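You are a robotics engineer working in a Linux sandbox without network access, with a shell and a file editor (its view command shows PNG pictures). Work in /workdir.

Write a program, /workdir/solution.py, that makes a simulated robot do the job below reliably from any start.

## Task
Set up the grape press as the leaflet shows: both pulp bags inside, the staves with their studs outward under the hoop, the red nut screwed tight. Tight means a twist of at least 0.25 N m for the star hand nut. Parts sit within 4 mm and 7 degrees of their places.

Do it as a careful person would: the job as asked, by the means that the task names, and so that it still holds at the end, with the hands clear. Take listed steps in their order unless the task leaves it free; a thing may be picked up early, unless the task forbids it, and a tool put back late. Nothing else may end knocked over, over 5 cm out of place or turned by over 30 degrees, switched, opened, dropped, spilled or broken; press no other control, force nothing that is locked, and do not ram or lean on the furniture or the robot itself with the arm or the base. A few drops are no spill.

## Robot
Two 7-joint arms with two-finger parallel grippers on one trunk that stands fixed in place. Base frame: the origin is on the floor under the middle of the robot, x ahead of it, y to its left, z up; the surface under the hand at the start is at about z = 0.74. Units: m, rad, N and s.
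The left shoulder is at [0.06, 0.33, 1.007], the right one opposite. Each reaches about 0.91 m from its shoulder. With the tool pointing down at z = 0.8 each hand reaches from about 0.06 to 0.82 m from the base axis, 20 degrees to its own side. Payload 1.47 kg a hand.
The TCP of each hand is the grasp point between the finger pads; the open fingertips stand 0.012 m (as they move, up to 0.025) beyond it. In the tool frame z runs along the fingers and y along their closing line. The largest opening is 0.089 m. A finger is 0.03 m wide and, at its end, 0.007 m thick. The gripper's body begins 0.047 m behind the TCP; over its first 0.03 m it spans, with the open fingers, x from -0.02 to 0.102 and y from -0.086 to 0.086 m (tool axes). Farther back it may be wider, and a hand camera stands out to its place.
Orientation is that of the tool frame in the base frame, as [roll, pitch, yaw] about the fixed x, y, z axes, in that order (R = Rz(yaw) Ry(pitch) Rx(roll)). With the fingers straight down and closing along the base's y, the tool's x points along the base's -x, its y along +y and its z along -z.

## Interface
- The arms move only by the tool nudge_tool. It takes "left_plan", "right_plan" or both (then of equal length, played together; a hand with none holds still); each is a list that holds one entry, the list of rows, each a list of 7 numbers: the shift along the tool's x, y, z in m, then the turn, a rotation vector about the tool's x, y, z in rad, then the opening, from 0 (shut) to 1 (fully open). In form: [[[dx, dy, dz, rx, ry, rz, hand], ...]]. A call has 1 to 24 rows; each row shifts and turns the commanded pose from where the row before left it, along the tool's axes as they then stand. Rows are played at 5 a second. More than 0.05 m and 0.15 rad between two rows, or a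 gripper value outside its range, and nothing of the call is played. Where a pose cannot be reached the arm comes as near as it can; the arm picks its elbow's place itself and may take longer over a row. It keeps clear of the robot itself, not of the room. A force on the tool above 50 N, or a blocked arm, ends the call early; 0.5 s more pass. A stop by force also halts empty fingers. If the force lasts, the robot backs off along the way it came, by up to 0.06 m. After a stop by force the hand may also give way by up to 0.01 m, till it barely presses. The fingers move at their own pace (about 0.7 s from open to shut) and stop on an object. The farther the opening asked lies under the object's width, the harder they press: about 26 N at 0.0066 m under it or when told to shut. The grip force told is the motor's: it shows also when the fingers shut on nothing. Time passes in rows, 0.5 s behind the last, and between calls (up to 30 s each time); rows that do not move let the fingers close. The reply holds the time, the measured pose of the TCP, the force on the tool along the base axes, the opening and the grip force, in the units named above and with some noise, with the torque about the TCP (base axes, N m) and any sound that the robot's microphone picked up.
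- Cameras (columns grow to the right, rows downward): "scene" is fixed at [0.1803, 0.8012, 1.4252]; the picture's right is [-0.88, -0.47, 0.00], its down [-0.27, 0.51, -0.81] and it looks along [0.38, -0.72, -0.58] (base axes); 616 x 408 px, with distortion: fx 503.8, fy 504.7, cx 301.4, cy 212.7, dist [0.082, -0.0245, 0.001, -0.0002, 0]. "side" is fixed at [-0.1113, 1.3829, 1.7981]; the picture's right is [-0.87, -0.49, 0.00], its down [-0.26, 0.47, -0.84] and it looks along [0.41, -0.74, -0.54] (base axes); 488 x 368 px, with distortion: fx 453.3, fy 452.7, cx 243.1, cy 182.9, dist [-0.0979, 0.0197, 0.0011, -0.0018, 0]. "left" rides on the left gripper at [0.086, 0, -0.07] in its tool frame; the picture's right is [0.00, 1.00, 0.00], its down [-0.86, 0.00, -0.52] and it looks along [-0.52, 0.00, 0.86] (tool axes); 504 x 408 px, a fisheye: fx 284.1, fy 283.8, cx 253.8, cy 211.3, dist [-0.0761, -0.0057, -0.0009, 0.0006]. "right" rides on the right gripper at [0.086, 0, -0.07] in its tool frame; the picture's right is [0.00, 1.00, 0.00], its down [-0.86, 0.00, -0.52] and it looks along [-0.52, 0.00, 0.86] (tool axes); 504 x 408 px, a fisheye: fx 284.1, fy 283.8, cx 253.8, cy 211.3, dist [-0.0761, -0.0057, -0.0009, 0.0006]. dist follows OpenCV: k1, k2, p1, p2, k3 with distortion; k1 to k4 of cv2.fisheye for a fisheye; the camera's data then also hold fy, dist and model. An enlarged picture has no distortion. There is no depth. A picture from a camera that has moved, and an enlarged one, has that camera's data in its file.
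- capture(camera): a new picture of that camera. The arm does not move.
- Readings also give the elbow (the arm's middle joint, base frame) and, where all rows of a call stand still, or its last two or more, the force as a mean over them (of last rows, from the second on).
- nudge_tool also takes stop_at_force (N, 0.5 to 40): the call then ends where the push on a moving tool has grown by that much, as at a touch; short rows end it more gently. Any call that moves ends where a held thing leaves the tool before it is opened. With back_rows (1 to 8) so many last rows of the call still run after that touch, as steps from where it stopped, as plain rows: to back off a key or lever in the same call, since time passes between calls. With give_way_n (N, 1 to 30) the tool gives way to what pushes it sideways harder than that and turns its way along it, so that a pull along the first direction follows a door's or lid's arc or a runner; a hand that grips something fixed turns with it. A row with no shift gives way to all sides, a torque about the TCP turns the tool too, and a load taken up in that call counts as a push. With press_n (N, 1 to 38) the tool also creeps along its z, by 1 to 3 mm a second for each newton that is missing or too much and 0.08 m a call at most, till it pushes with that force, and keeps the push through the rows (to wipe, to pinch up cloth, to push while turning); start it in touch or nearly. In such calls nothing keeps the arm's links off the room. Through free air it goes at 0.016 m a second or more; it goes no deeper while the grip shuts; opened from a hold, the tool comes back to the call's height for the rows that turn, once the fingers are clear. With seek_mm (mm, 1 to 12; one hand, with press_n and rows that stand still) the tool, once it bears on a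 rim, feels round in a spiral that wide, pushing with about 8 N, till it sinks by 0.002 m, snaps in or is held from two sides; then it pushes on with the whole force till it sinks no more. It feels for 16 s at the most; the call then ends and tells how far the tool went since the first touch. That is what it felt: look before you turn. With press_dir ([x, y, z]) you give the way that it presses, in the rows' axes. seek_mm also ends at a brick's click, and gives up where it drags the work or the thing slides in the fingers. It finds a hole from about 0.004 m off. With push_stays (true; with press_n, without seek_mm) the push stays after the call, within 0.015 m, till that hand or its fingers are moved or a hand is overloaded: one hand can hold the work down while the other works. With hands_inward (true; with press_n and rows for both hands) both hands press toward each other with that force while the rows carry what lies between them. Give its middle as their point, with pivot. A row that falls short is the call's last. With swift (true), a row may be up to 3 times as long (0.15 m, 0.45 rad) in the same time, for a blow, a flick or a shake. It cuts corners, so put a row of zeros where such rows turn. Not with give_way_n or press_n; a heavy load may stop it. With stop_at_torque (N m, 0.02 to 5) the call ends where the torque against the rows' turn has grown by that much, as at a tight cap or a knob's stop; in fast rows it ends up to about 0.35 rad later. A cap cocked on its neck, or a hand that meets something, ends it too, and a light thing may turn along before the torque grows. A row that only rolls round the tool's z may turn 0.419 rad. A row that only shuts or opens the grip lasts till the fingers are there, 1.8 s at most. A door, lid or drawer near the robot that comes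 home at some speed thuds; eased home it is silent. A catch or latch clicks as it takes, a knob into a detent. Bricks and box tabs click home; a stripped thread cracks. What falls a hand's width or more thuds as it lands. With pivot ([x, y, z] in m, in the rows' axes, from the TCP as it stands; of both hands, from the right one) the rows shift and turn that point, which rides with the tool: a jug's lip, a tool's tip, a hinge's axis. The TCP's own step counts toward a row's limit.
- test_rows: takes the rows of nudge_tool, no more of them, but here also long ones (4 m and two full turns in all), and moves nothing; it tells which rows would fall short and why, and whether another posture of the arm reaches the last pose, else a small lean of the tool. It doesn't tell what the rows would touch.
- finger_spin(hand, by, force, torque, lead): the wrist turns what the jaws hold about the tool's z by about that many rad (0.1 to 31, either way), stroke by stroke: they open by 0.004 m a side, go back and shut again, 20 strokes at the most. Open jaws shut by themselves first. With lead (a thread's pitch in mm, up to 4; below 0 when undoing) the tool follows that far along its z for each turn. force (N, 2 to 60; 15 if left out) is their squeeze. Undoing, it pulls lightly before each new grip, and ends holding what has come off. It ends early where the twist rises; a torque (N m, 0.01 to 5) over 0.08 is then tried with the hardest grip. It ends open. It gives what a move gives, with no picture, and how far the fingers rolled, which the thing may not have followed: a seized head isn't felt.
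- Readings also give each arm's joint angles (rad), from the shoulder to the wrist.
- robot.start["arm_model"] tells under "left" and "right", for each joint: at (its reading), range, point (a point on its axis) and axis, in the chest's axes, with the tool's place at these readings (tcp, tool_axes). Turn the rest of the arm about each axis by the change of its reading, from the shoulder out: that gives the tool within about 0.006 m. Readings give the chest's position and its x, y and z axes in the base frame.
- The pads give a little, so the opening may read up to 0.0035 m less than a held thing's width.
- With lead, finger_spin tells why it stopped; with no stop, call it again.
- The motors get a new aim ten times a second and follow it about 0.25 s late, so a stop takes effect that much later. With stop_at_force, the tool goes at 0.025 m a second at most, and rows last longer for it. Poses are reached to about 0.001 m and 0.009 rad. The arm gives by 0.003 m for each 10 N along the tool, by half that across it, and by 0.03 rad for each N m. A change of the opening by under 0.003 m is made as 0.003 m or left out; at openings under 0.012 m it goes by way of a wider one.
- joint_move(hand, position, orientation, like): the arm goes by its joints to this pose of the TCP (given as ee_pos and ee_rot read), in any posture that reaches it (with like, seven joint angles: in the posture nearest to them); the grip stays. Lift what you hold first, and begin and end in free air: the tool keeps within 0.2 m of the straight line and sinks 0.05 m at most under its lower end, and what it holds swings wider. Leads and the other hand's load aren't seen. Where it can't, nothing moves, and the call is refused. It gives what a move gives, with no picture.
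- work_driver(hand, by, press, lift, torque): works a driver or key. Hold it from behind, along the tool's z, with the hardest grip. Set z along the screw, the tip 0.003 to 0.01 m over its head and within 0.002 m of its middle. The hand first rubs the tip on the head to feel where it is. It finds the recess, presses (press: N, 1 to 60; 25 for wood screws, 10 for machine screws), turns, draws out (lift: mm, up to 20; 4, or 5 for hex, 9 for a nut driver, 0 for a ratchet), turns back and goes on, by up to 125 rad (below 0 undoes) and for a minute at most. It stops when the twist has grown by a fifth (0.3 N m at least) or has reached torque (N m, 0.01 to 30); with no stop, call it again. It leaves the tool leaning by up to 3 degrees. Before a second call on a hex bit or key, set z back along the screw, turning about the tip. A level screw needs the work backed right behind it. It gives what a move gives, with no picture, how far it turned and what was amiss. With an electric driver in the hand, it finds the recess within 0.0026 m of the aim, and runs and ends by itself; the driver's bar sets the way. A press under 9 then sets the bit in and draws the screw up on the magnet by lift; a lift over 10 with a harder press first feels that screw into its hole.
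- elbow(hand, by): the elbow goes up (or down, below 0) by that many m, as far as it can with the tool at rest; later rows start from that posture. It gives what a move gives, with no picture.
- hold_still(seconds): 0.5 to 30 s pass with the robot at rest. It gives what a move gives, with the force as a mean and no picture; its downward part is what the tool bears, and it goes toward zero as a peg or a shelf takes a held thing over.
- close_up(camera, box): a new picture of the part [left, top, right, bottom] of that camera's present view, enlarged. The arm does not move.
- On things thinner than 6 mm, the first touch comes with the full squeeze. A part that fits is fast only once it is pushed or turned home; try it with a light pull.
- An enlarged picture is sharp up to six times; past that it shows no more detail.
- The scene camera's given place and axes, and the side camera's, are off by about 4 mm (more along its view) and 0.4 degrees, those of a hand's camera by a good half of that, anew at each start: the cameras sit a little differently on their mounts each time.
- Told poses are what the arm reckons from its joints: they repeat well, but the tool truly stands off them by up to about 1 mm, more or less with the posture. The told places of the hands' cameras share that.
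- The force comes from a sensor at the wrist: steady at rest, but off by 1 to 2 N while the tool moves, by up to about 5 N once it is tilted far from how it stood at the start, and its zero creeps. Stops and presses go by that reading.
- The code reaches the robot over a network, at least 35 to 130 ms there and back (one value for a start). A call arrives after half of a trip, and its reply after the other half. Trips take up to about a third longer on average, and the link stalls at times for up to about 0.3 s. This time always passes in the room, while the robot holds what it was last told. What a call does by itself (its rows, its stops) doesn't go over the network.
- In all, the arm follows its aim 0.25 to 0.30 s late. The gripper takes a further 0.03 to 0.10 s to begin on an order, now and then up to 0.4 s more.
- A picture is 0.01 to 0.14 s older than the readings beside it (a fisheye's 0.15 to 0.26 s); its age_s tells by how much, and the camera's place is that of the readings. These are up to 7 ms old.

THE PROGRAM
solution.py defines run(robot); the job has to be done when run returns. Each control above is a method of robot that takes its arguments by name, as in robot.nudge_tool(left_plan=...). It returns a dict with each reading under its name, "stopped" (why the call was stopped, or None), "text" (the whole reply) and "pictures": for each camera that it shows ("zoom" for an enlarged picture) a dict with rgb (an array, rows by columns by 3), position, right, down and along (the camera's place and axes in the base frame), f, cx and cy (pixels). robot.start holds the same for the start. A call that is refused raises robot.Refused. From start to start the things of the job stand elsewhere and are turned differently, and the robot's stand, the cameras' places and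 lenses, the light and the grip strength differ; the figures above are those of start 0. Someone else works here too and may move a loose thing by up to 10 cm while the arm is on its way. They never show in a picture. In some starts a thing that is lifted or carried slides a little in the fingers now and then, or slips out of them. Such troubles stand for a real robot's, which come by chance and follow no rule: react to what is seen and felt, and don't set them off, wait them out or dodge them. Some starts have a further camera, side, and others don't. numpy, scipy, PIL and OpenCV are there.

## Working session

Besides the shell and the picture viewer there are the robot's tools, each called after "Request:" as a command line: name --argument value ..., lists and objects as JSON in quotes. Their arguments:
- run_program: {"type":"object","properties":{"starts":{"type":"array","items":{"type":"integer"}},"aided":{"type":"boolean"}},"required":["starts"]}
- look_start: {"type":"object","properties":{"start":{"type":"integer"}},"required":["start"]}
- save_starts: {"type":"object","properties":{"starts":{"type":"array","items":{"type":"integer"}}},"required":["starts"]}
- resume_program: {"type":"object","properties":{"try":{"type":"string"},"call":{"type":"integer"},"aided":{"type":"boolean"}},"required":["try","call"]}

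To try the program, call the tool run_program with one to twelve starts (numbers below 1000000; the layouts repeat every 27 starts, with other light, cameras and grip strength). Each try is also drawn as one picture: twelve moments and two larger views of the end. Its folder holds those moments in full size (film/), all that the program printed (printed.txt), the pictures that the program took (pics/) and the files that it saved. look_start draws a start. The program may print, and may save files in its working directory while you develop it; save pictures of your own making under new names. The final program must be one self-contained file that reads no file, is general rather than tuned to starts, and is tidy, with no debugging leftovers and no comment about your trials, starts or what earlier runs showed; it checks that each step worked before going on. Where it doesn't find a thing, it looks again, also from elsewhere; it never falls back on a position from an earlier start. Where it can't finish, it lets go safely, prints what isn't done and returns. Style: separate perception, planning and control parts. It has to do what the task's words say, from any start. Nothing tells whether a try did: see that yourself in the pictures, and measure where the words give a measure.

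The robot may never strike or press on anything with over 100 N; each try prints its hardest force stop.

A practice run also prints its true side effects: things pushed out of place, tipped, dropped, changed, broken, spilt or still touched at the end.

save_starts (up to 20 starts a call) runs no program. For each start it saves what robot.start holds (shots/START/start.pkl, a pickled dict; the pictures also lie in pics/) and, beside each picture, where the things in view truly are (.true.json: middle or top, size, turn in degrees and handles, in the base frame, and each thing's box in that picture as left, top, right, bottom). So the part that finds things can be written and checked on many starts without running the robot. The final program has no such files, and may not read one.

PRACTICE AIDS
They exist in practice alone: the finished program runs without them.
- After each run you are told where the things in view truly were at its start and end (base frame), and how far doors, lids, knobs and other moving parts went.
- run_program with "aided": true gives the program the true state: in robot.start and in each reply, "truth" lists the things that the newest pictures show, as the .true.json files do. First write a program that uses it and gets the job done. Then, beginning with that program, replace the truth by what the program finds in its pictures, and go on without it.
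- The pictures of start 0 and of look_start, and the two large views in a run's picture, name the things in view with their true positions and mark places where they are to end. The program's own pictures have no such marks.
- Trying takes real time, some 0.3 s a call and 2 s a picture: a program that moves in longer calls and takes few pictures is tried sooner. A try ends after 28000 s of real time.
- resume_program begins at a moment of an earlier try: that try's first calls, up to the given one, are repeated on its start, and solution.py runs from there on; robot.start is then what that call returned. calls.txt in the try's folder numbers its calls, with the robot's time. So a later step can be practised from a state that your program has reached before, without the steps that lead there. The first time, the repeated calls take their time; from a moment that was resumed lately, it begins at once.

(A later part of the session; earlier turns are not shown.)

```bash
cd /workdir; mkdir -p v; python3 -c "
import cv2,numpy as np
for cam in ['scene']:
  for g in range(3):
    ims=[cv2.imread(f'shots/{s}/pics/000_{cam}.png') for s in range(g*9,g*9+9)]
    print([i.shape for i in ims])
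    ims=[cv2.resize(i,(616,408)) for i in ims]
    cv2.imwrite(f'v/{cam}{g}.png',np.vstack([np.hstack(ims[r*3:r*3+3]) for r in range(3)]))
"
```

```text
[(408, 616, 3), (408, 616, 3), (408, 616, 3), (408, 616, 3), (408, 616, 3), (408, 616, 3), (408, 616, 3), (408, 616, 3), (408, 616, 3)]
[(408, 616, 3), (408, 616, 3), (408, 616, 3), (408, 616, 3), (408, 616, 3), (408, 616, 3), (408, 616, 3), (408, 616, 3), (408, 616, 3)]
[(408, 616, 3), (408, 616, 3), (408, 616, 3), (408, 616, 3), (408, 616, 3), (408, 616, 3), (408, 616, 3), (408, 616, 3), (408, 616, 3)]
```

View /workdir/v/scene0.png

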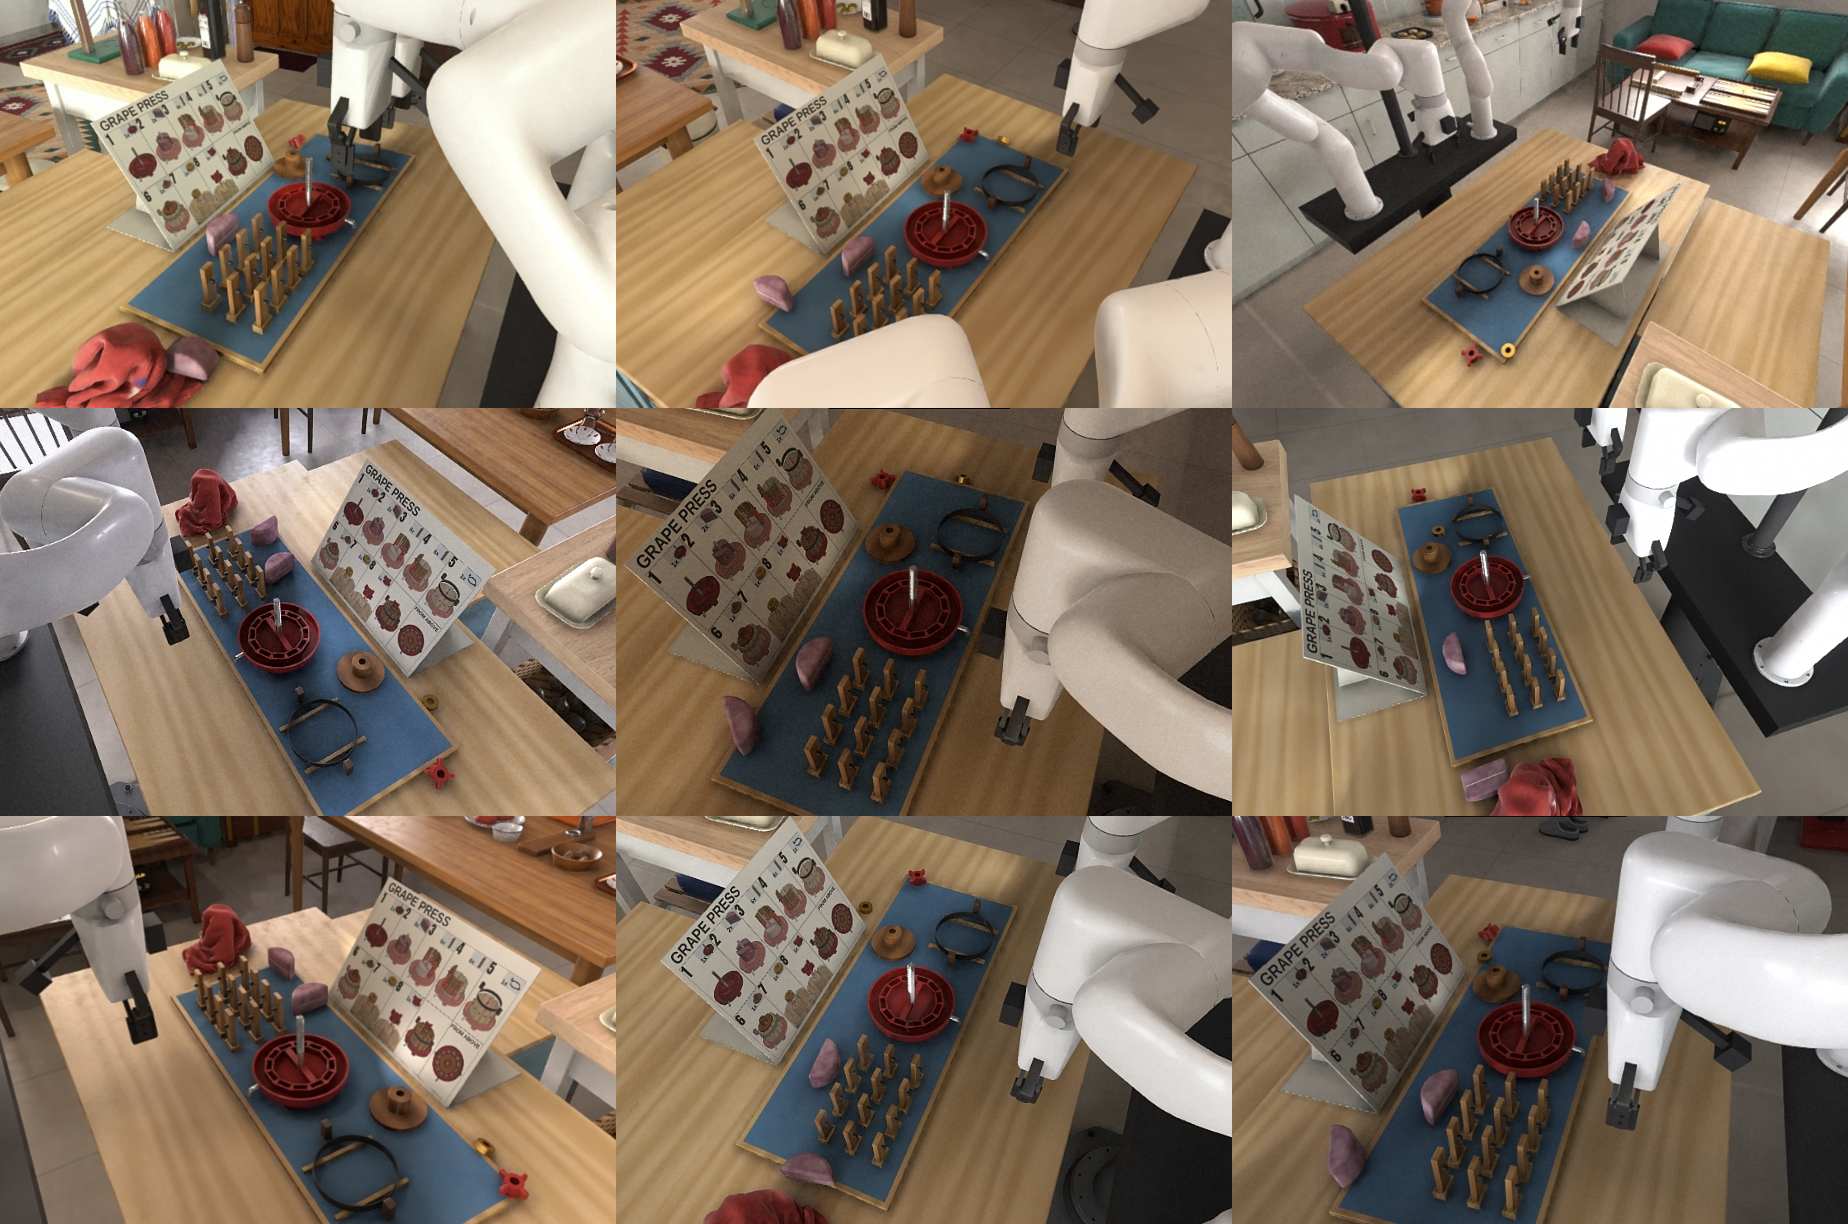

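View /workdir/v/scene1.png

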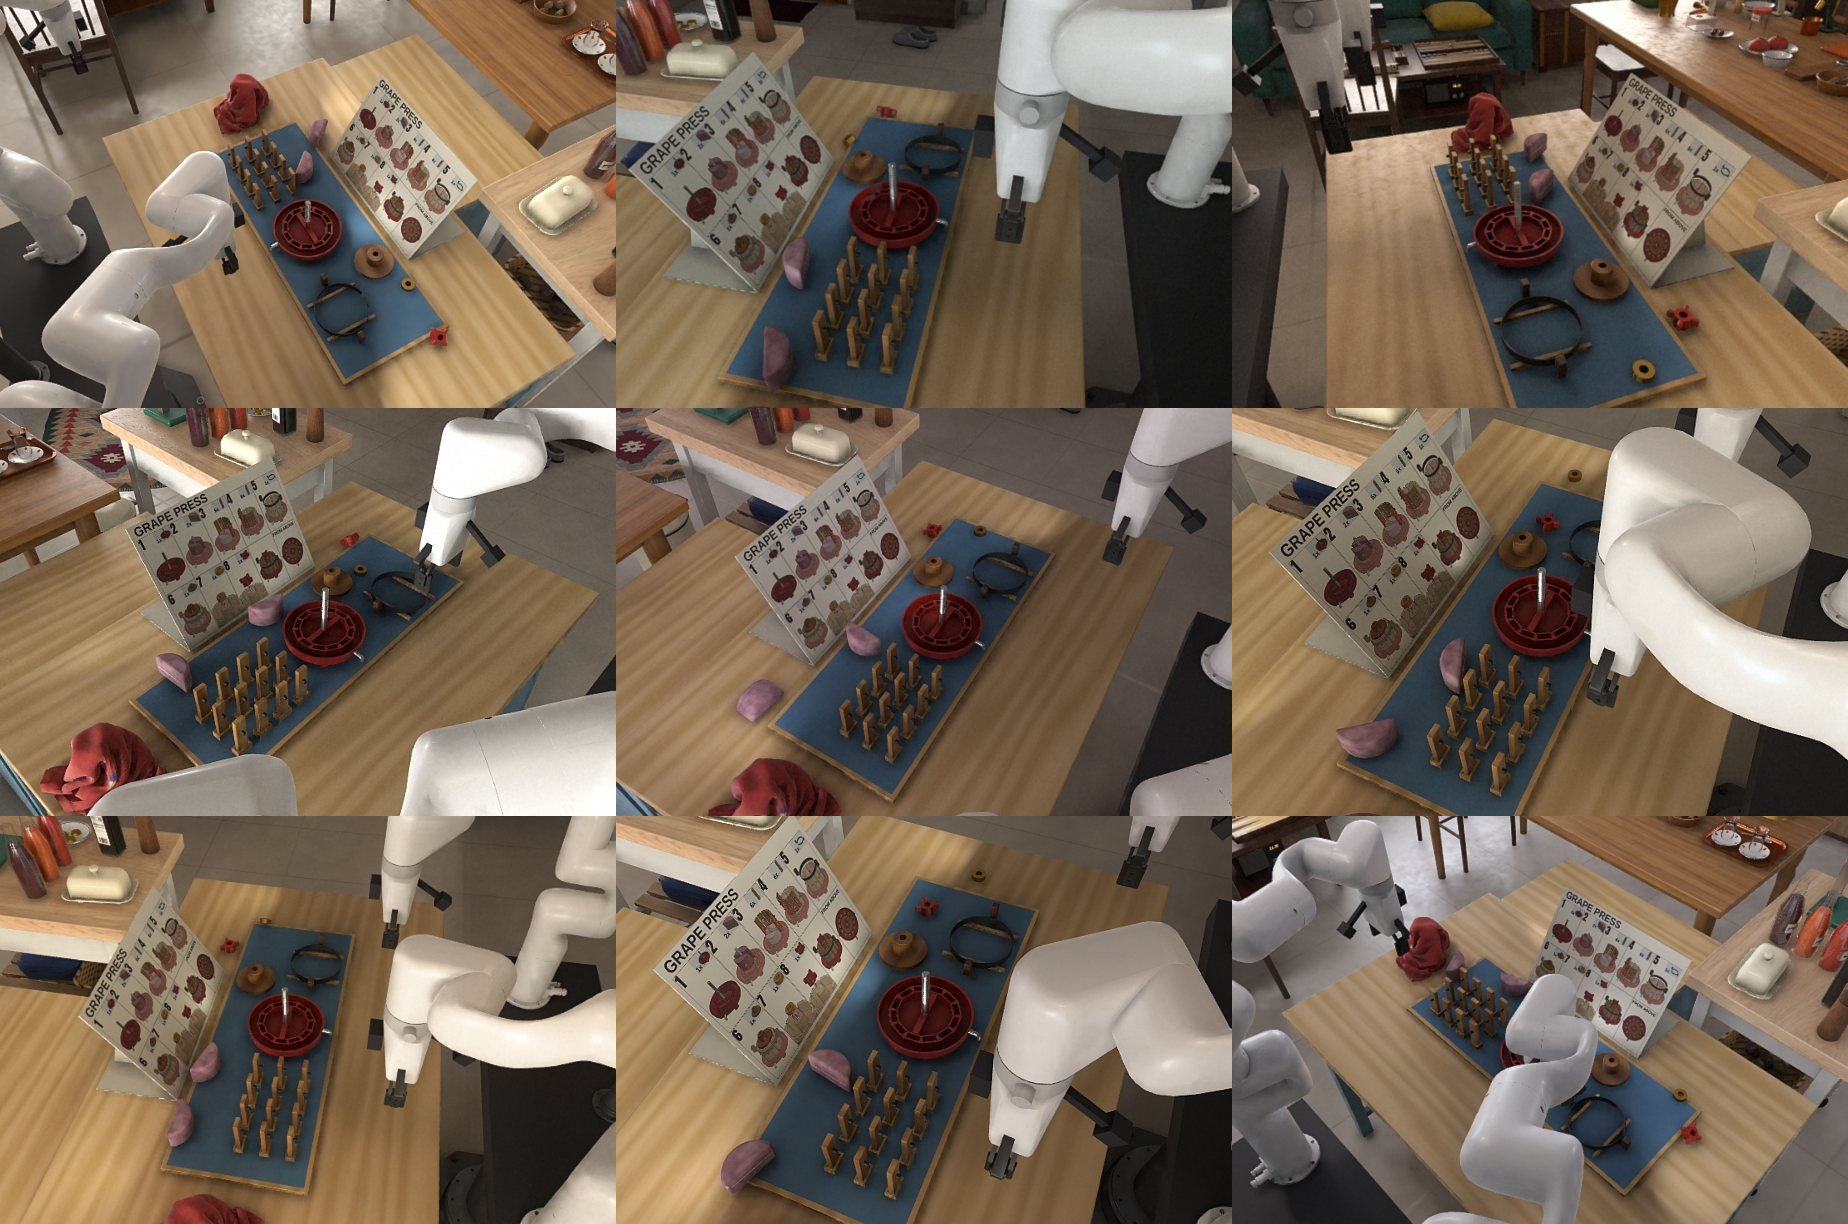

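View /workdir/v/scene2.png

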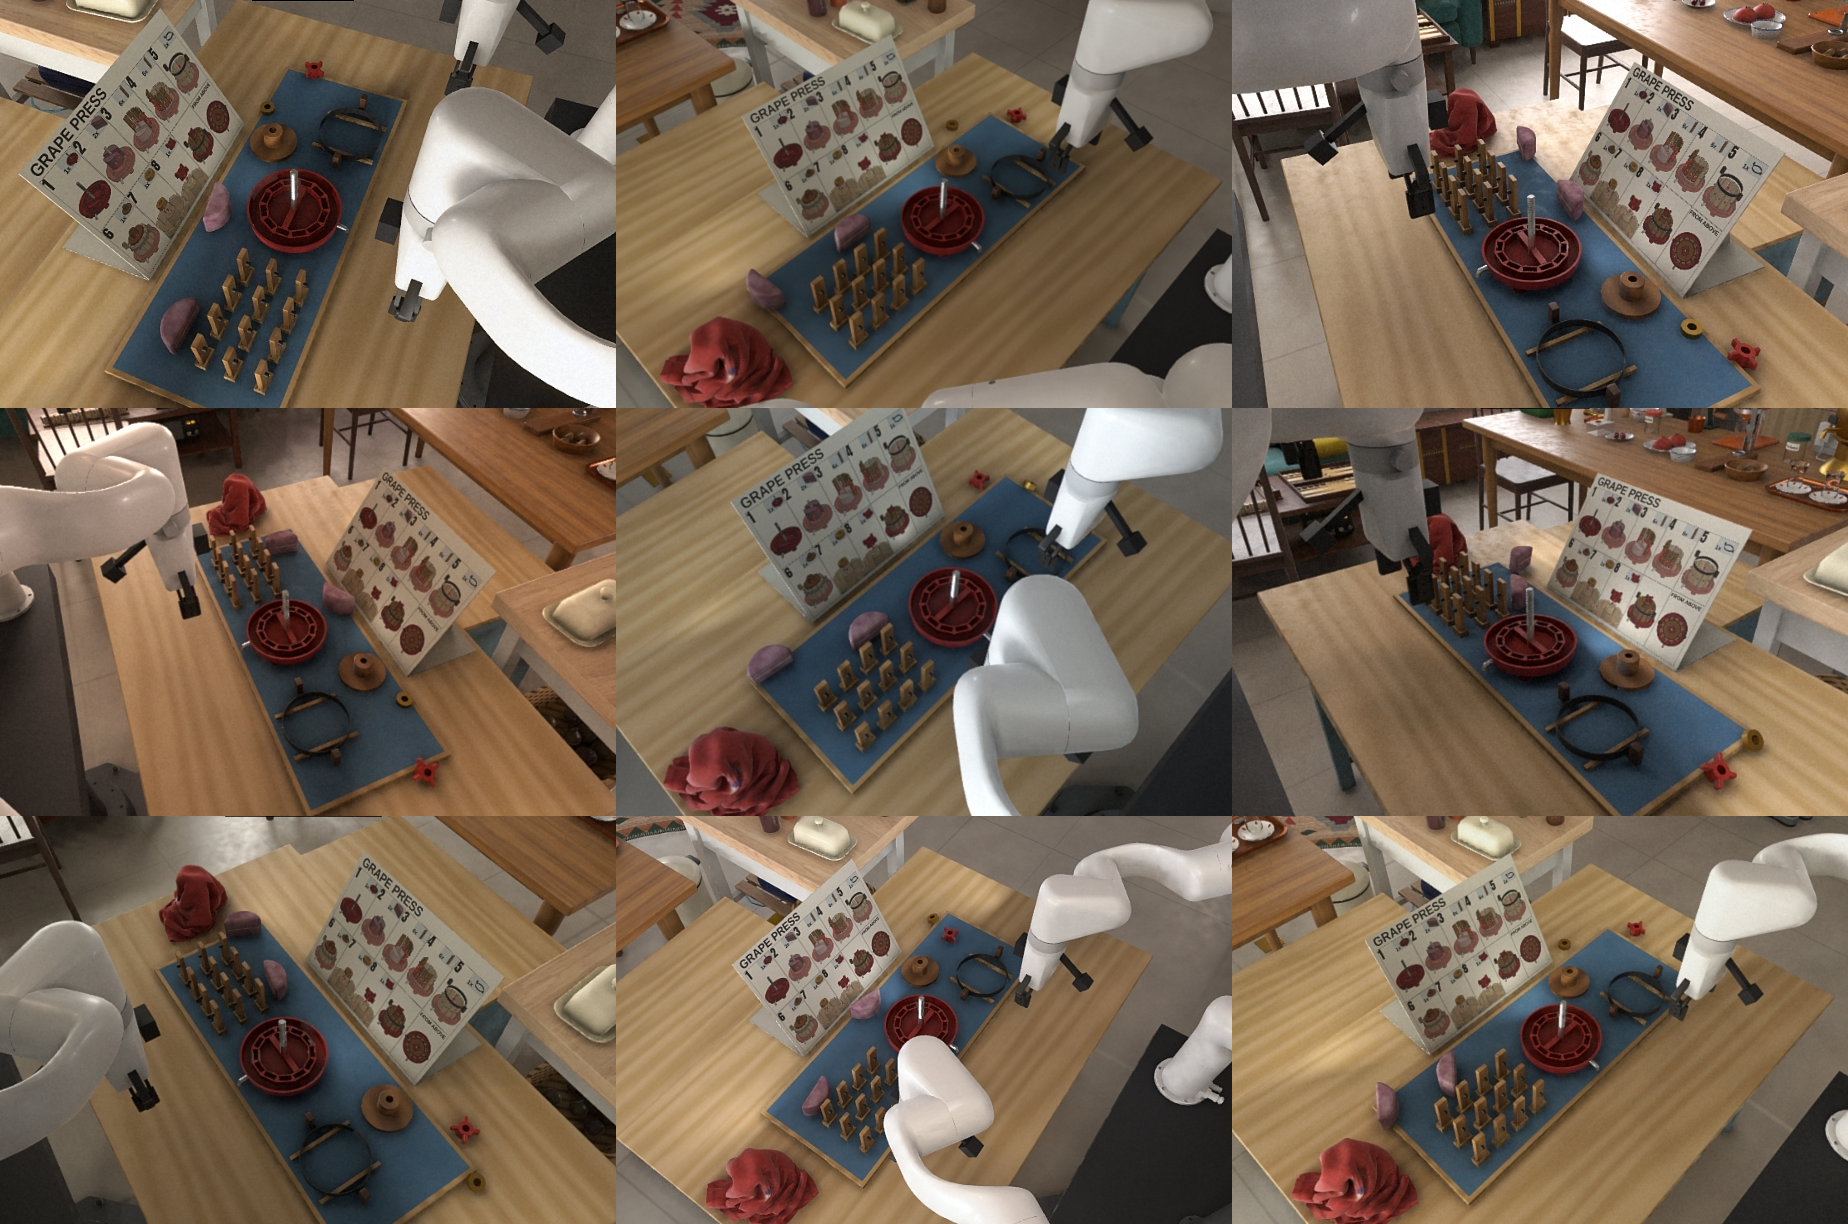

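```bash
cd /workdir; cat > solution.py <<'EOF'
import numpy as np, cv2
from scipy.spatial.transform import Rotation as Rot

def pose(r,h):
    return np.array(r[h+'_ee_pos']), Rot.from_euler('xyz', r[h+'_ee_rot']).as_matrix()

def run(robot):
    r=robot.start
    print(r.get('truth'))
    z=robot.close_up(camera='scene', box=[85,50,285,255])
    print(z['text']); print({k:(v if k!='rgb' else v.shape) for k,v in z['pictures']['zoom'].items()})
    z=robot.close_up(camera='scene', box=[250,130,370,250])
    def go(h,p,R,cur):
        p0,R0=pose(cur,h)
        n=int(max(np.linalg.norm(p-p0)/0.045, Rot.from_matrix(R0.T@R).magnitude()/0.14))+1
        rv=Rot.from_matrix(R0.T@R).as_rotvec()/n
        rows=[];Rc=R0
        for i in range(n):
            rows.append(list(Rc.T@(p-p0)/n)+list(rv)+[1.0]); Rc=Rc@Rot.from_rotvec(rv).as_matrix()
        for k in range(0,n,24):
            cur=robot.nudge_tool(**{h+'_plan':[rows[k:k+24]]})
        print(cur['text'], list(cur['pictures']))
        return cur
    D=np.diag([-1.,1,-1])
    # camera looking at the leaflet
    cur=go('right',np.array([0.60,-0.10,1.0]),Rot.from_euler('y',-25,degrees=True).as_matrix()@D,r)
    robot.capture(camera='right')
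    robot.close_up(camera='right',box=[60,100,260,300])
    robot.close_up(camera='right',box=[200,100,400,300])
    robot.close_up(camera='right',box=[300,100,500,300])
    cur=go('right',np.array([0.62,-0.3,0.95]),D,cur)
    robot.capture(camera='right')
    cur=go('right',np.array([0.70,-0.35,0.90]),D,cur)
    robot.capture(camera='right')
EOF
```

```text
(no output)
```

Request:
run_program --starts '[0]' --aided true

```text
start 0: the program ran to its end; ended at 7 s after 11 calls; force stops 0; side effects: none; picture: runs/003_start0/film.png
truly, at the start (base frame, m): grape press pan middle [0.595, -0.02, 0.831], turned -90.0 degrees; grape pulp bag middle [0.598, 0.419, 0.766], turned -168.0 degrees; grape pulp bag middle [0.732, 0.145, 0.779], turned -90.0 degrees; press stave middle [0.526, 0.3, 0.799], turned -90.0 degrees; press stave middle [0.526, 0.245, 0.799], turned -90.0 degrees; press stave middle [0.526, 0.19, 0.799], turned -90.0 degrees; press stave middle [0.526, 0.135, 0.799], turned -90.0 degrees; press stave middle [0.581, 0.3, 0.799], turned -90.0 degrees; press stave middle [0.581, 0.245, 0.799], turned -90.0 degrees; press stave middle [0.581, 0.19, 0.799], turned -90.0 degrees; press stave middle [0.581, 0.135, 0.799], turned -90.0 degrees; press stave middle [0.636, 0.3, 0.799], turned -90.0 degrees; press stave middle [0.636, 0.245, 0.799], turned -90.0 degrees; press stave middle [0.636, 0.19, 0.799], turned -90.0 degrees; press stave middle [0.636, 0.135, 0.799], turned -90.0 degrees; press hoop middle [0.57, -0.26, 0.778], turned -90.0 degrees
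truly, at the end (base frame, m): grape press pan middle [0.595, -0.02, 0.831], turned -90.0 degrees; grape pulp bag middle [0.598, 0.419, 0.766], turned -168.0 degrees; grape pulp bag middle [0.732, 0.145, 0.779], turned -90.0 degrees; press stave middle [0.526, 0.3, 0.799], turned -90.0 degrees; press stave middle [0.526, 0.245, 0.799], turned -90.0 degrees; press stave middle [0.526, 0.19, 0.799], turned -90.0 degrees; press stave middle [0.526, 0.135, 0.799], turned -90.0 degrees; press stave middle [0.581, 0.3, 0.799], turned -90.0 degrees; press stave middle [0.581, 0.245, 0.799], turned -90.0 degrees; press stave middle [0.581, 0.19, 0.799], turned -90.0 degrees; press stave middle [0.581, 0.135, 0.799], turned -90.0 degrees; press stave middle [0.636, 0.3, 0.799], turned -90.0 degrees; press stave middle [0.636, 0.245, 0.799], turned -90.0 degrees; press stave middle [0.636, 0.19, 0.799], turned -90.0 degrees; press stave middle [0.636, 0.135, 0.799], turned -90.0 degrees; press hoop middle [0.57, -0.26, 0.778], turned -90.0 degrees
y([-0.8843, -0.467 ,  0.    ]), 'down': array([-0.2711,  0.5134, -0.8142]), 'along': array([ 0.3802, -0.7199, -0.5806]), 'f': 1016.8, 'cx': 539.5, 'cy': 325.4, 'age_s': 0.074, 'rgb': (411, 616, 3)}
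time_s: 1.6
left_ee_pos: [0.4056, 0.2227, 1.1019]
left_ee_rot: [-3.14, 0.003, 3.138]
left_force: [-0.3, 0.0, 0.2]
left_moment: [0.0, -0.04, 0.0]
left_finger_gap: 0.0888
left_grip_force: 0.0
left_joint angles: [1.485, -0.675, -0.805, 2.009, -0.469, 1.628, -2.372]
left_elbow: [0.0849, 0.4869, 1.2581]
right_ee_pos: [0.5999, -0.1004, 0.9995]
right_ee_rot: [3.142, 0.433, 3.14]
right_force: [-0.1, 0.3, -0.1]
right_moment: [-0.05, -0.02, -0.01]
right_finger_gap: 0.0888
right_grip_force: 0.1
right_joint angles: [0.401, 0.113, 0.051, 1.951, -0.295, 0.707, -2.498]
right_elbow: [0.137, -0.2941, 1.2919]
right joints allow a turn about the tool's z of: [5.585, -0.524]
chest position: [0.0001, 0.0001, 1.0073]
chest axes: [[1.0, 0.0, 0.0], [0.0, 1.0, 0.0], [0.0, 0.0, 1.0]] []
time_s: 4.5
left_ee_pos: [0.4056, 0.2228, 1.102]
left_ee_rot: [-3.14, 0.003, 3.138]
left_force: [0.0, 0.2, -0.1]
left_moment: [-0.03, 0.0, -0.01]
left_finger_gap: 0.0888
left_grip_force: 0.0
left_joint angles: [1.485, -0.675, -0.805, 2.009, -0.469, 1.628, -2.372]
left_elbow: [0.085, 0.4871, 1.2591]
right_ee_pos: [0.6209, -0.298, 0.9501]
right_ee_rot: [-3.14, 0.0, -3.14]
right_force: [0.0, 0.2, 0.1]
right_moment: [-0.03, 0.01, 0.0]
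right_finger_gap: 0.0888
right_grip_force: 0.0
right_joint angles: [-0.044, 0.321, 0.119, 1.681, -0.042, 1.141, -3.058]
right_elbow: [0.2021, -0.33, 1.2691]
right joints allow a turn about the tool's z of: [6.283, 0.0]
chest position: [0.0001, 0.0001, 1.0073]
chest axes: [[1.0, 0.0, 0.0], [0.0, 1.0, 0.0], [0.0, 0.0, 1.0]] []
time_s: 6.6
left_ee_pos: [0.4057, 0.2227, 1.102]
left_ee_rot: [-3.14, 0.003, 3.138]
left_force: [-0.1, 0.3, -0.2]
left_moment: [-0.04, 0.0, 0.0]
left_finger_gap: 0.0888
left_grip_force: 0.2
left_joint angles: [1.485, -0.675, -0.805, 2.009, -0.469, 1.628, -2.372]
left_elbow: [0.085, 0.4871, 1.2591]
right_ee_pos: [0.6998, -0.3505, 0.9015]
right_ee_rot: [-3.14, 0.002, -3.14]
right_force: [-0.1, 0.1, 0.0]
right_moment: [-0.02, -0.01, 0.01]
right_finger_gap: 0.0888
right_grip_force: 0.1
right_joint angles: [-0.248, 0.667, 0.314, 1.319, -0.209, 1.185, -3.061]
right_elbow: [0.2779, -0.368, 1.2058]
right joints allow a turn about the tool's z of: [6.283, 0.0]
chest position: [0.0001, 0.0001, 1.0073]
chest axes: [[1.0, 0.0, 0.0], [0.0, 1.0, 0.0], [0.0, 0.0, 1.0]] []
```

```bash
cd /workdir; ls runs/003_start0 runs/003_start0/pics runs/003_start0/film; cat runs/003_start0/calls.txt; head -c 600 runs/003_start0/printed.txt
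```

```text
runs/003_start0:
calls.txt
film
film.png
pics
printed.txt
solution.py

runs/003_start0/film:
00_0s.png
01_0s.png
02_0s.png
03_7s.png
04_7s.png
05_7s.png
06_7s.png
07_7s.png
08_7s.png
09_7s.png
10_7s.png
11_7s.png

runs/003_start0/pics:
000_left.json
000_left.png
000_right.json
000_right.png
000_scene.json
000_scene.png
000_side.json
000_side.png
001_zoom.json
001_zoom.png
002_zoom.json
002_zoom.png
004_right.json
004_right.png
005_zoom.json
005_zoom.png
006_zoom.json
006_zoom.png
007_zoom.json
007_zoom.png
009_right.json
009_right.png
012_right.json
012_right.png
1 0.1 s close_up
2 0.2 s close_up
3 1.6 s nudge_tool
4 1.7 s capture
5 1.8 s close_up
6 1.9 s close_up
7 2.0 s close_up
8 4.5 s nudge_tool
9 4.6 s capture
10 6.6 s nudge_tool
11 6.7 s capture
[{'name': 'grape press pan', 'centre': [0.595, -0.02, 0.831], 'size': [0.188, 0.209, 0.158], 'yaw': -90.0, 'tilt': 0, 'foot_top_z': [0.752, 0.91]}, {'name': 'grape pulp bag', 'centre': [0.598, 0.419, 0.766], 'size': [0.096, 0.04, 0.055], 'yaw': -168.0, 'tilt': 75, 'foot_top_z': [0.74, 0.793]}, {'name': 'grape pulp bag', 'centre': [0.732, 0.145, 0.779], 'size': [0.096, 0.04, 0.055], 'yaw': -90.0, 'tilt': 0, 'foot_top_z': [0.752, 0.807]}, {'name': 'press stave', 'centre': [0.526, 0.3, 0.799], 'size': [0.025, 0.018, 0.095], 'yaw': -90.0, 'tilt': 0, 'foot_top_z': [0.752, 0.847]}, {'name': 'press s
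```

View /workdir/runs/003_start0/film.png

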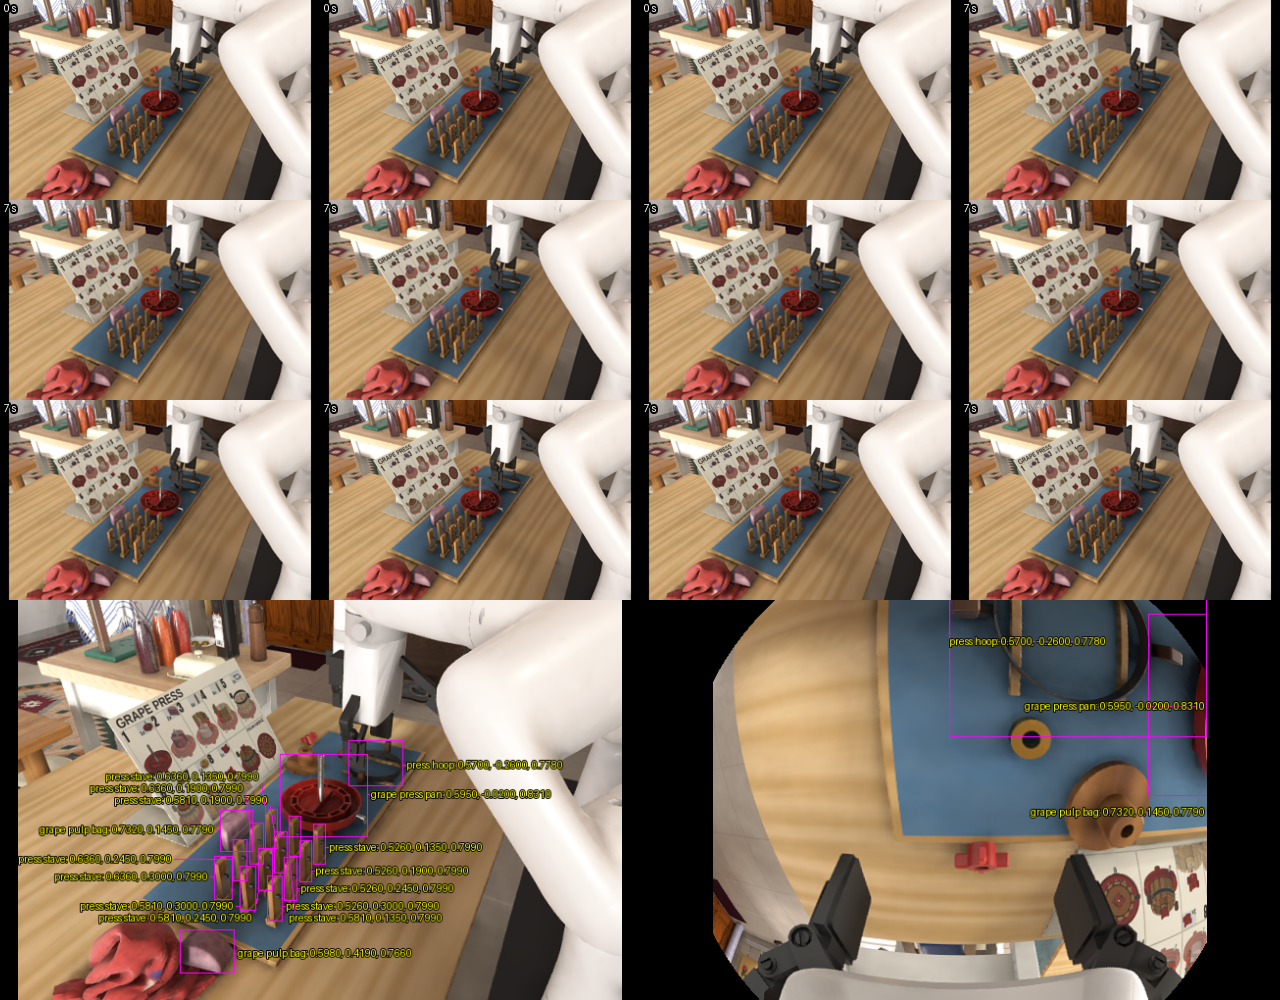

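```bash
cd /workdir; python3 -c "
import cv2,numpy as np
P='runs/003_start0/pics/'
a=[cv2.imread(P+n+'.png') for n in ['004_right','005_zoom','006_zoom','007_zoom']]
print([x.shape for x in a])
a=[cv2.resize(cv2.rotate(x,cv2.ROTATE_180),(756,612),interpolation=cv2.INTER_CUBIC) for x in a]
cv2.imwrite('v/a.png',np.vstack([np.hstack(a[:2]),np.hstack(a[2:])]))
"; cat runs/003_start0/pics/006_zoom.json
```

```text
[(408, 504, 3), (504, 504, 3), (504, 504, 3), (504, 504, 3)]
{"position": [0.4921, -0.1003, 1.0273], "right": [0.0012, 1.0, 0.0005], "down": [0.5568, -0.001, 0.8307], "along": [0.8307, -0.0007, -0.5568], "f": 591.3, "cx": 126.1, "cy": 284.2, "age_s": 0.256}
```

View /workdir/v/a.png

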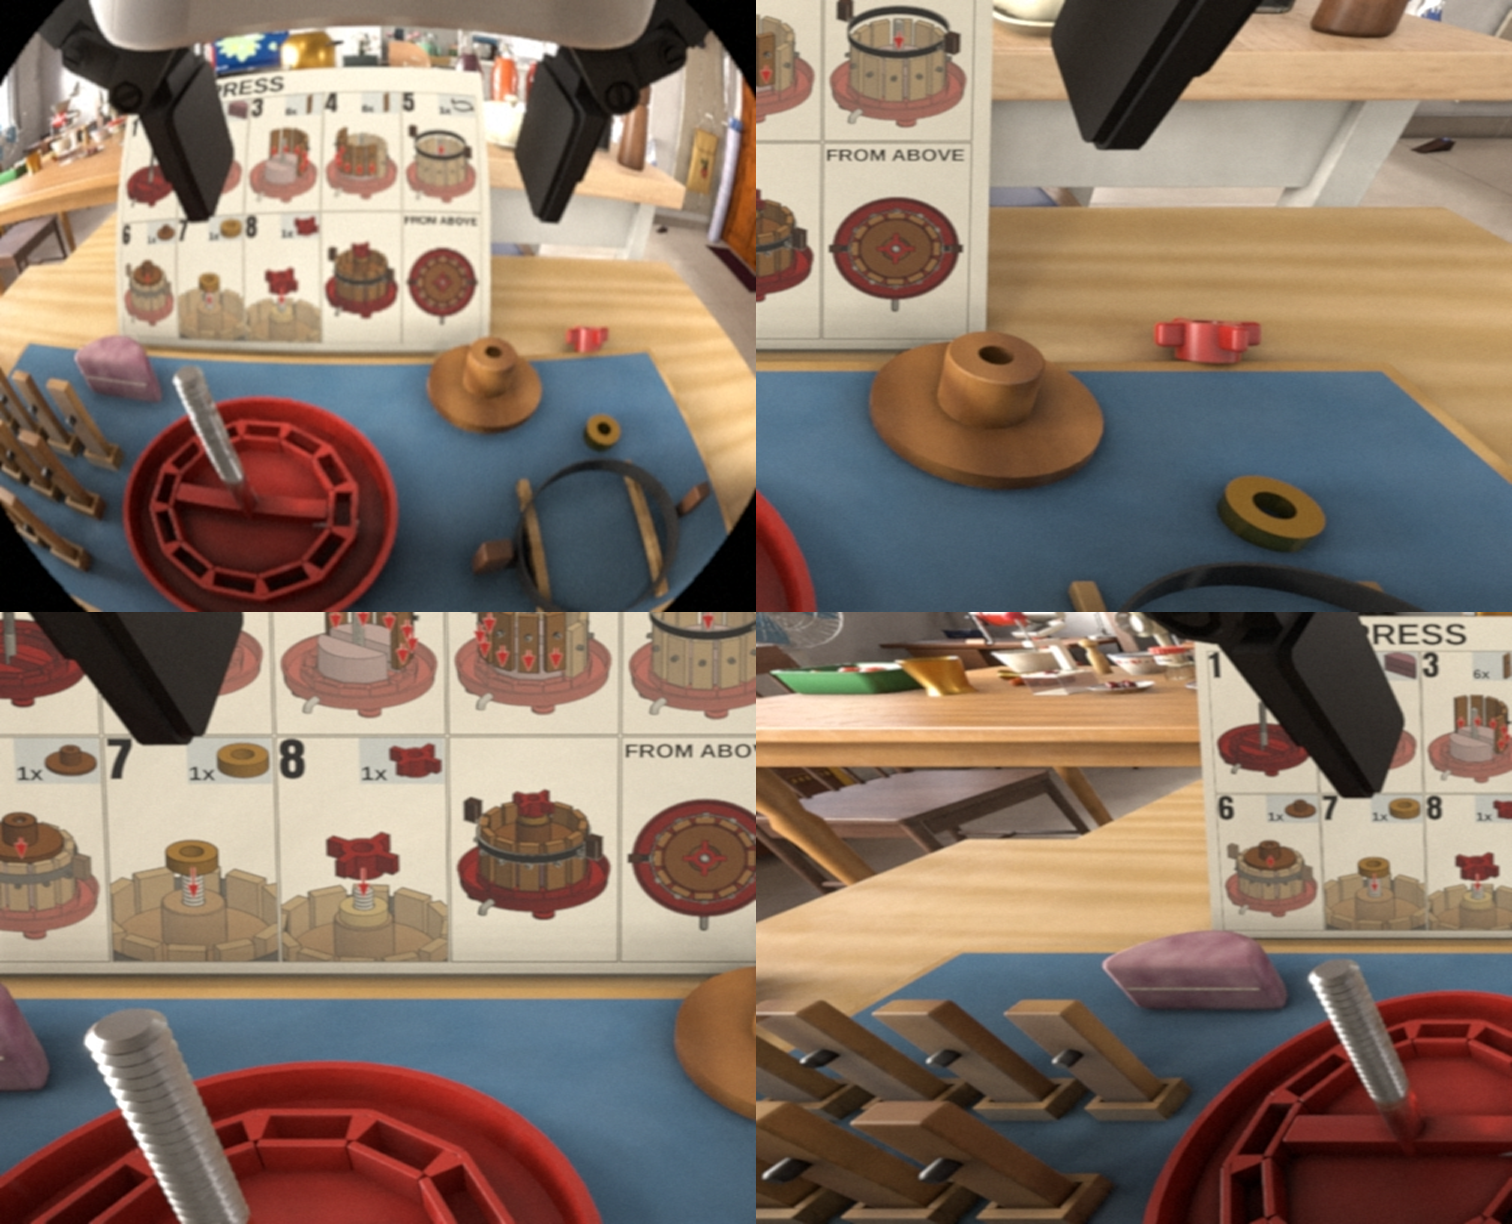

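```bash
cd /workdir; mkdir -p dev; cat > dev/x0.py <<'EOF'
import numpy as np, cv2, pickle
from scipy.spatial.transform import Rotation as Rot
D=np.diag([-1.,1,-1])
def pose(r,h):
    return np.array(r[h+'_ee_pos']), Rot.from_euler('xyz', r[h+'_ee_rot']).as_matrix()
def ori(yaw=0,pitch=0,roll=0):
    return Rot.from_euler('z',yaw,degrees=True).as_matrix()@Rot.from_euler('y',-pitch,degrees=True).as_matrix()@Rot.from_euler('x',roll,degrees=True).as_matrix()@D
class X:
    def __init__(s,robot): s.r=robot; s.cur=robot.start; s.g={'left':1.0,'right':1.0}
    def go(s,h,p,R,g=None,step=0.045,**kw):
        p=np.array(p,float)
        if g is not None: s.g[h]=g
        p0,R0=pose(s.cur,h)
        n=int(max(np.linalg.norm(p-p0)/step, Rot.from_matrix(R0.T@R).magnitude()/0.14))+1
        rv=Rot.from_matrix(R0.T@R).as_rotvec()/n
        rows=[];Rc=R0
        for i in range(n):
            rows.append([float(v) for v in list(Rc.T@(p-p0)/n)+list(rv)+[s.g[h]]]); Rc=Rc@Rot.from_rotvec(rv).as_matrix()
        for k in range(0,n,24):
            s.cur=s.r.nudge_tool(**{h+'_plan':[rows[k:k+24]]},**kw)
            if s.cur['stopped']: break
        p1,R1=pose(s.cur,h)
        print(h,'->',p.round(4),'got',p1,'rot err',round(Rot.from_matrix(R1.T@R).magnitude(),3),s.cur['stopped'],s.cur[h+'_joint angles'],'F',s.cur[h+'_force'],'gap',s.cur[h+'_finger_gap'])
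        return s.cur
EOF
cat dev/x0.py > solution.py; cat >> solution.py <<'EOF'
def run(robot):
    x=X(robot)
    r=robot.joint_move(hand='right',position=[0.5,-0.1,1.0],orientation=[3.1416,0,3.1416],like=[0,0,0,2,0,1.5,3.0]); print(r['text']); x.cur=r
    x.go('right',[0.70,0.0,1.10],ori(0,35))
    robot.capture(camera='right')
    for b in ([130,130,260,260],[190,130,320,260],[250,130,380,260],[130,70,260,200],[250,70,380,200]):
        robot.close_up(camera='right',box=b)
    x.go('right',[0.74,0.07,1.05],ori(0,45))
    robot.capture(camera='right')
    for b in ([130,130,260,260],[190,130,320,260],[250,130,380,260]):
        robot.close_up(camera='right',box=b)
    x.go('right',[0.62,-0.02,1.05],ori(0,-15))
    robot.capture(camera='right')
    robot.close_up(camera='right',box=[130,130,380,380])
EOF
```

```text
(no output)
```

Request:
run_program --starts '[0]'

```text
start 0: the program ran to its end; ended at 12 s after 16 calls; force stops 0; side effects: none; picture: runs/004_start0/film.png
truly, at the start (base frame, m): grape press pan middle [0.595, -0.02, 0.831], turned -90.0 degrees; grape pulp bag middle [0.598, 0.419, 0.766], turned -168.0 degrees; grape pulp bag middle [0.732, 0.145, 0.779], turned -90.0 degrees; press stave middle [0.526, 0.3, 0.799], turned -90.0 degrees; press stave middle [0.526, 0.245, 0.799], turned -90.0 degrees; press stave middle [0.526, 0.19, 0.799], turned -90.0 degrees; press stave middle [0.526, 0.135, 0.799], turned -90.0 degrees; press stave middle [0.581, 0.3, 0.799], turned -90.0 degrees; press stave middle [0.581, 0.245, 0.799], turned -90.0 degrees; press stave middle [0.581, 0.19, 0.799], turned -90.0 degrees; press stave middle [0.581, 0.135, 0.799], turned -90.0 degrees; press stave middle [0.636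, 0.3, 0.799], turned -90.0 degrees; press stave middle [0.636, 0.245, 0.799], turned -90.0 degrees; press stave middle [0.636, 0.19, 0.799], turned -90.0 degrees; press stave middle [0.636, 0.135, 0.799], turned -90.0 degrees; press hoop middle [0.57, -0.26, 0.778], turned -90.0 degrees
truly, at the end (base frame, m): grape press pan middle [0.595, -0.02, 0.831], turned -90.0 degrees; grape pulp bag middle [0.598, 0.419, 0.766], turned -168.0 degrees; grape pulp bag middle [0.732, 0.145, 0.779], turned -90.0 degrees; press stave middle [0.526, 0.3, 0.799], turned -90.0 degrees; press stave middle [0.526, 0.245, 0.799], turned -90.0 degrees; press stave middle [0.526, 0.19, 0.799], turned -90.0 degrees; press stave middle [0.526, 0.135, 0.799], turned -90.0 degrees; press stave middle [0.581, 0.3, 0.799], turned -90.0 degrees; press stave middle [0.581, 0.245, 0.799], turned -90.0 degrees; press stave middle [0.581, 0.19, 0.799], turned -90.0 degrees; press stave middle [0.581, 0.135, 0.799], turned -90.0 degrees; press stave middle [0.636, 0.3, 0.799], turned -90.0 degrees; press stave middle [0.636, 0.245, 0.799], turned -90.0 degrees; press stave middle [0.636, 0.19, 0.799], turned -90.0 degrees; press stave middle [0.636, 0.135, 0.799], turned -90.0 degrees; press hoop middle [0.57, -0.26, 0.778], turned -90.0 degrees
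time_s: 6.8
left_ee_pos: [0.4057, 0.2227, 1.102]
left_ee_rot: [-3.14, 0.003, 3.138]
left_force: [0.1, 0.2, -0.1]
left_moment: [-0.02, 0.02, 0.0]
left_finger_gap: 0.0888
left_grip_force: 0.0
left_joint angles: [1.485, -0.675, -0.805, 2.009, -0.469, 1.628, -2.372]
left_elbow: [0.085, 0.487, 1.2589]
right_ee_pos: [0.5002, -0.1005, 0.9998]
right_ee_rot: [-3.142, 0.002, -3.14]
right_force: [-0.1, 0.3, 0.0]
right_moment: [-0.05, -0.03, 0.01]
right_finger_gap: 0.0888
right_grip_force: 0.1
right_joint angles: [-1.7, -1.534, 0.97, 1.744, 1.412, 2.154, 2.779]
right_elbow: [0.141, -0.0461, 1.0479]
chest position: [0.0001, 0.0001, 1.0073]
chest axes: [[1.0, 0.0, 0.0], [0.0, 1.0, 0.0], [0.0, 0.0, 1.0]]
right -> [0.7 0.  1.1] got [ 0.6532 -0.0238  1.0771] rot err 0.147 None [-1.85, -1.424, 1.018, 1.339, 1.588, 1.677, 3.058] F [-0.1, 0.3, 0.5] gap 0.0888
right -> [0.74 0.07 1.05] got [ 0.6537 -0.0221  1.076 ] rot err 0.319 None [-1.84, -1.408, 1.042, 1.335, 1.564, 1.656, 3.06] F [0.1, 0.2, 0.1] gap 0.0888
right -> [ 0.62 -0.02  1.05] got [ 0.6537 -0.0223  1.076 ] rot err 0.728 None [-1.84, -1.41, 1.04, 1.335, 1.564, 1.656, 3.06] F [0.0, 0.3, 0.1] gap 0.0888
```

```bash
cd /workdir; cat dev/x0.py > solution.py; cat >> solution.py <<'EOF'
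def run(robot):
    x=X(robot)
    x.go('right',[0.6,-0.05,1.10],ori(0,10))
    x.go('right',[0.70,0.0,1.12],ori(0,28))
    robot.capture(camera='right')
    for b in ([130,150,260,280],[220,150,350,280],[130,230,260,360],[220,230,350,360]):
        robot.close_up(camera='right',box=b)
    x.go('right',[0.60,-0.02,1.03],ori(0,-25))
    robot.capture(camera='right')
    robot.close_up(camera='right',box=[130,130,380,380])
    x.go('right',[0.62,-0.02,1.00],ori(-90,0))
    robot.capture(camera='right')
    robot.close_up(camera='right',box=[130,130,380,380])
    x.go('right',[0.60,-0.02,1.00],ori(-180,0))
    robot.capture(camera='right')
    robot.close_up(camera='right',box=[130,130,380,380])
    robot.close_up(camera='scene',box=[230,20,430,220])
EOF
```

```text
(no output)
```

Request:
run_program --starts '[0]'

```text
start 0: the program ran to its end; ended at 12 s after 17 calls; force stops 0; side effects: none; picture: runs/005_start0/film.png
truly, at the start (base frame, m): grape press pan middle [0.595, -0.02, 0.831], turned -90.0 degrees; grape pulp bag middle [0.598, 0.419, 0.766], turned -168.0 degrees; grape pulp bag middle [0.732, 0.145, 0.779], turned -90.0 degrees; press stave middle [0.526, 0.3, 0.799], turned -90.0 degrees; press stave middle [0.526, 0.245, 0.799], turned -90.0 degrees; press stave middle [0.526, 0.19, 0.799], turned -90.0 degrees; press stave middle [0.526, 0.135, 0.799], turned -90.0 degrees; press stave middle [0.581, 0.3, 0.799], turned -90.0 degrees; press stave middle [0.581, 0.245, 0.799], turned -90.0 degrees; press stave middle [0.581, 0.19, 0.799], turned -90.0 degrees; press stave middle [0.581, 0.135, 0.799], turned -90.0 degrees; press stave middle [0.636, 0.3, 0.799], turned -90.0 degrees; press stave middle [0.636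, 0.245, 0.799], turned -90.0 degrees; press stave middle [0.636, 0.19, 0.799], turned -90.0 degrees; press stave middle [0.636, 0.135, 0.799], turned -90.0 degrees; press hoop middle [0.57, -0.26, 0.778], turned -90.0 degrees
truly, at the end (base frame, m): grape press pan middle [0.595, -0.02, 0.831], turned -90.0 degrees; grape pulp bag middle [0.598, 0.419, 0.766], turned -168.0 degrees; grape pulp bag middle [0.732, 0.145, 0.779], turned -90.0 degrees; press stave middle [0.526, 0.3, 0.799], turned -90.0 degrees; press stave middle [0.526, 0.245, 0.799], turned -90.0 degrees; press stave middle [0.526, 0.19, 0.799], turned -90.0 degrees; press stave middle [0.526, 0.135, 0.799], turned -90.0 degrees; press stave middle [0.581, 0.3, 0.799], turned -90.0 degrees; press stave middle [0.581, 0.245, 0.799], turned -90.0 degrees; press stave middle [0.581, 0.19, 0.799], turned -90.0 degrees; press stave middle [0.581, 0.135, 0.799], turned -90.0 degrees; press stave middle [0.636, 0.3, 0.799], turned -90.0 degrees; press stave middle [0.636, 0.245, 0.799], turned -90.0 degrees; press stave middle [0.636, 0.19, 0.799], turned -90.0 degrees; press stave middle [0.636, 0.135, 0.799], turned -90.0 degrees; press hoop middle [0.57, -0.26, 0.778], turned -90.0 degrees
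right -> [ 0.6  -0.05  1.1 ] got [ 0.6009 -0.0501  1.1001] rot err 0.009 None [0.443, 0.368, 0.089, 1.223, -0.117, 1.408, -2.608] F [-0.3, -0.1, 0.3] gap 0.0888
right -> [0.7  0.   1.12] got [ 6.9930e-01 -8.0000e-04  1.1209e+00] rot err 0.006 None [0.524, 0.602, 0.051, 0.932, -0.307, 1.197, -2.525] F [-0.5, 0.3, 0.7] gap 0.0888
right -> [ 0.6  -0.02  1.03] got [ 0.6684 -0.0067  1.0924] rot err 0.652 None [0.511, 0.874, 0.075, 0.429, -0.175, 1.653, -2.615] F [-0.1, 0.2, 0.3] gap 0.0888
right -> [ 0.62 -0.02  1.  ] got [ 0.6202 -0.0193  1.0003] rot err 0.006 None [0.59, 0.63, -0.143, 1.07, 0.087, 1.443, -1.103] F [-0.5, 0.2, 1.0] gap 0.0888
right -> [ 0.6  -0.02  1.  ] got [ 0.5997 -0.021   0.9995] rot err 0.003 None [0.792, 0.565, -0.412, 1.216, 0.22, 1.4, 0.401] F [0.2, 0.1, -0.2] gap 0.0888
```

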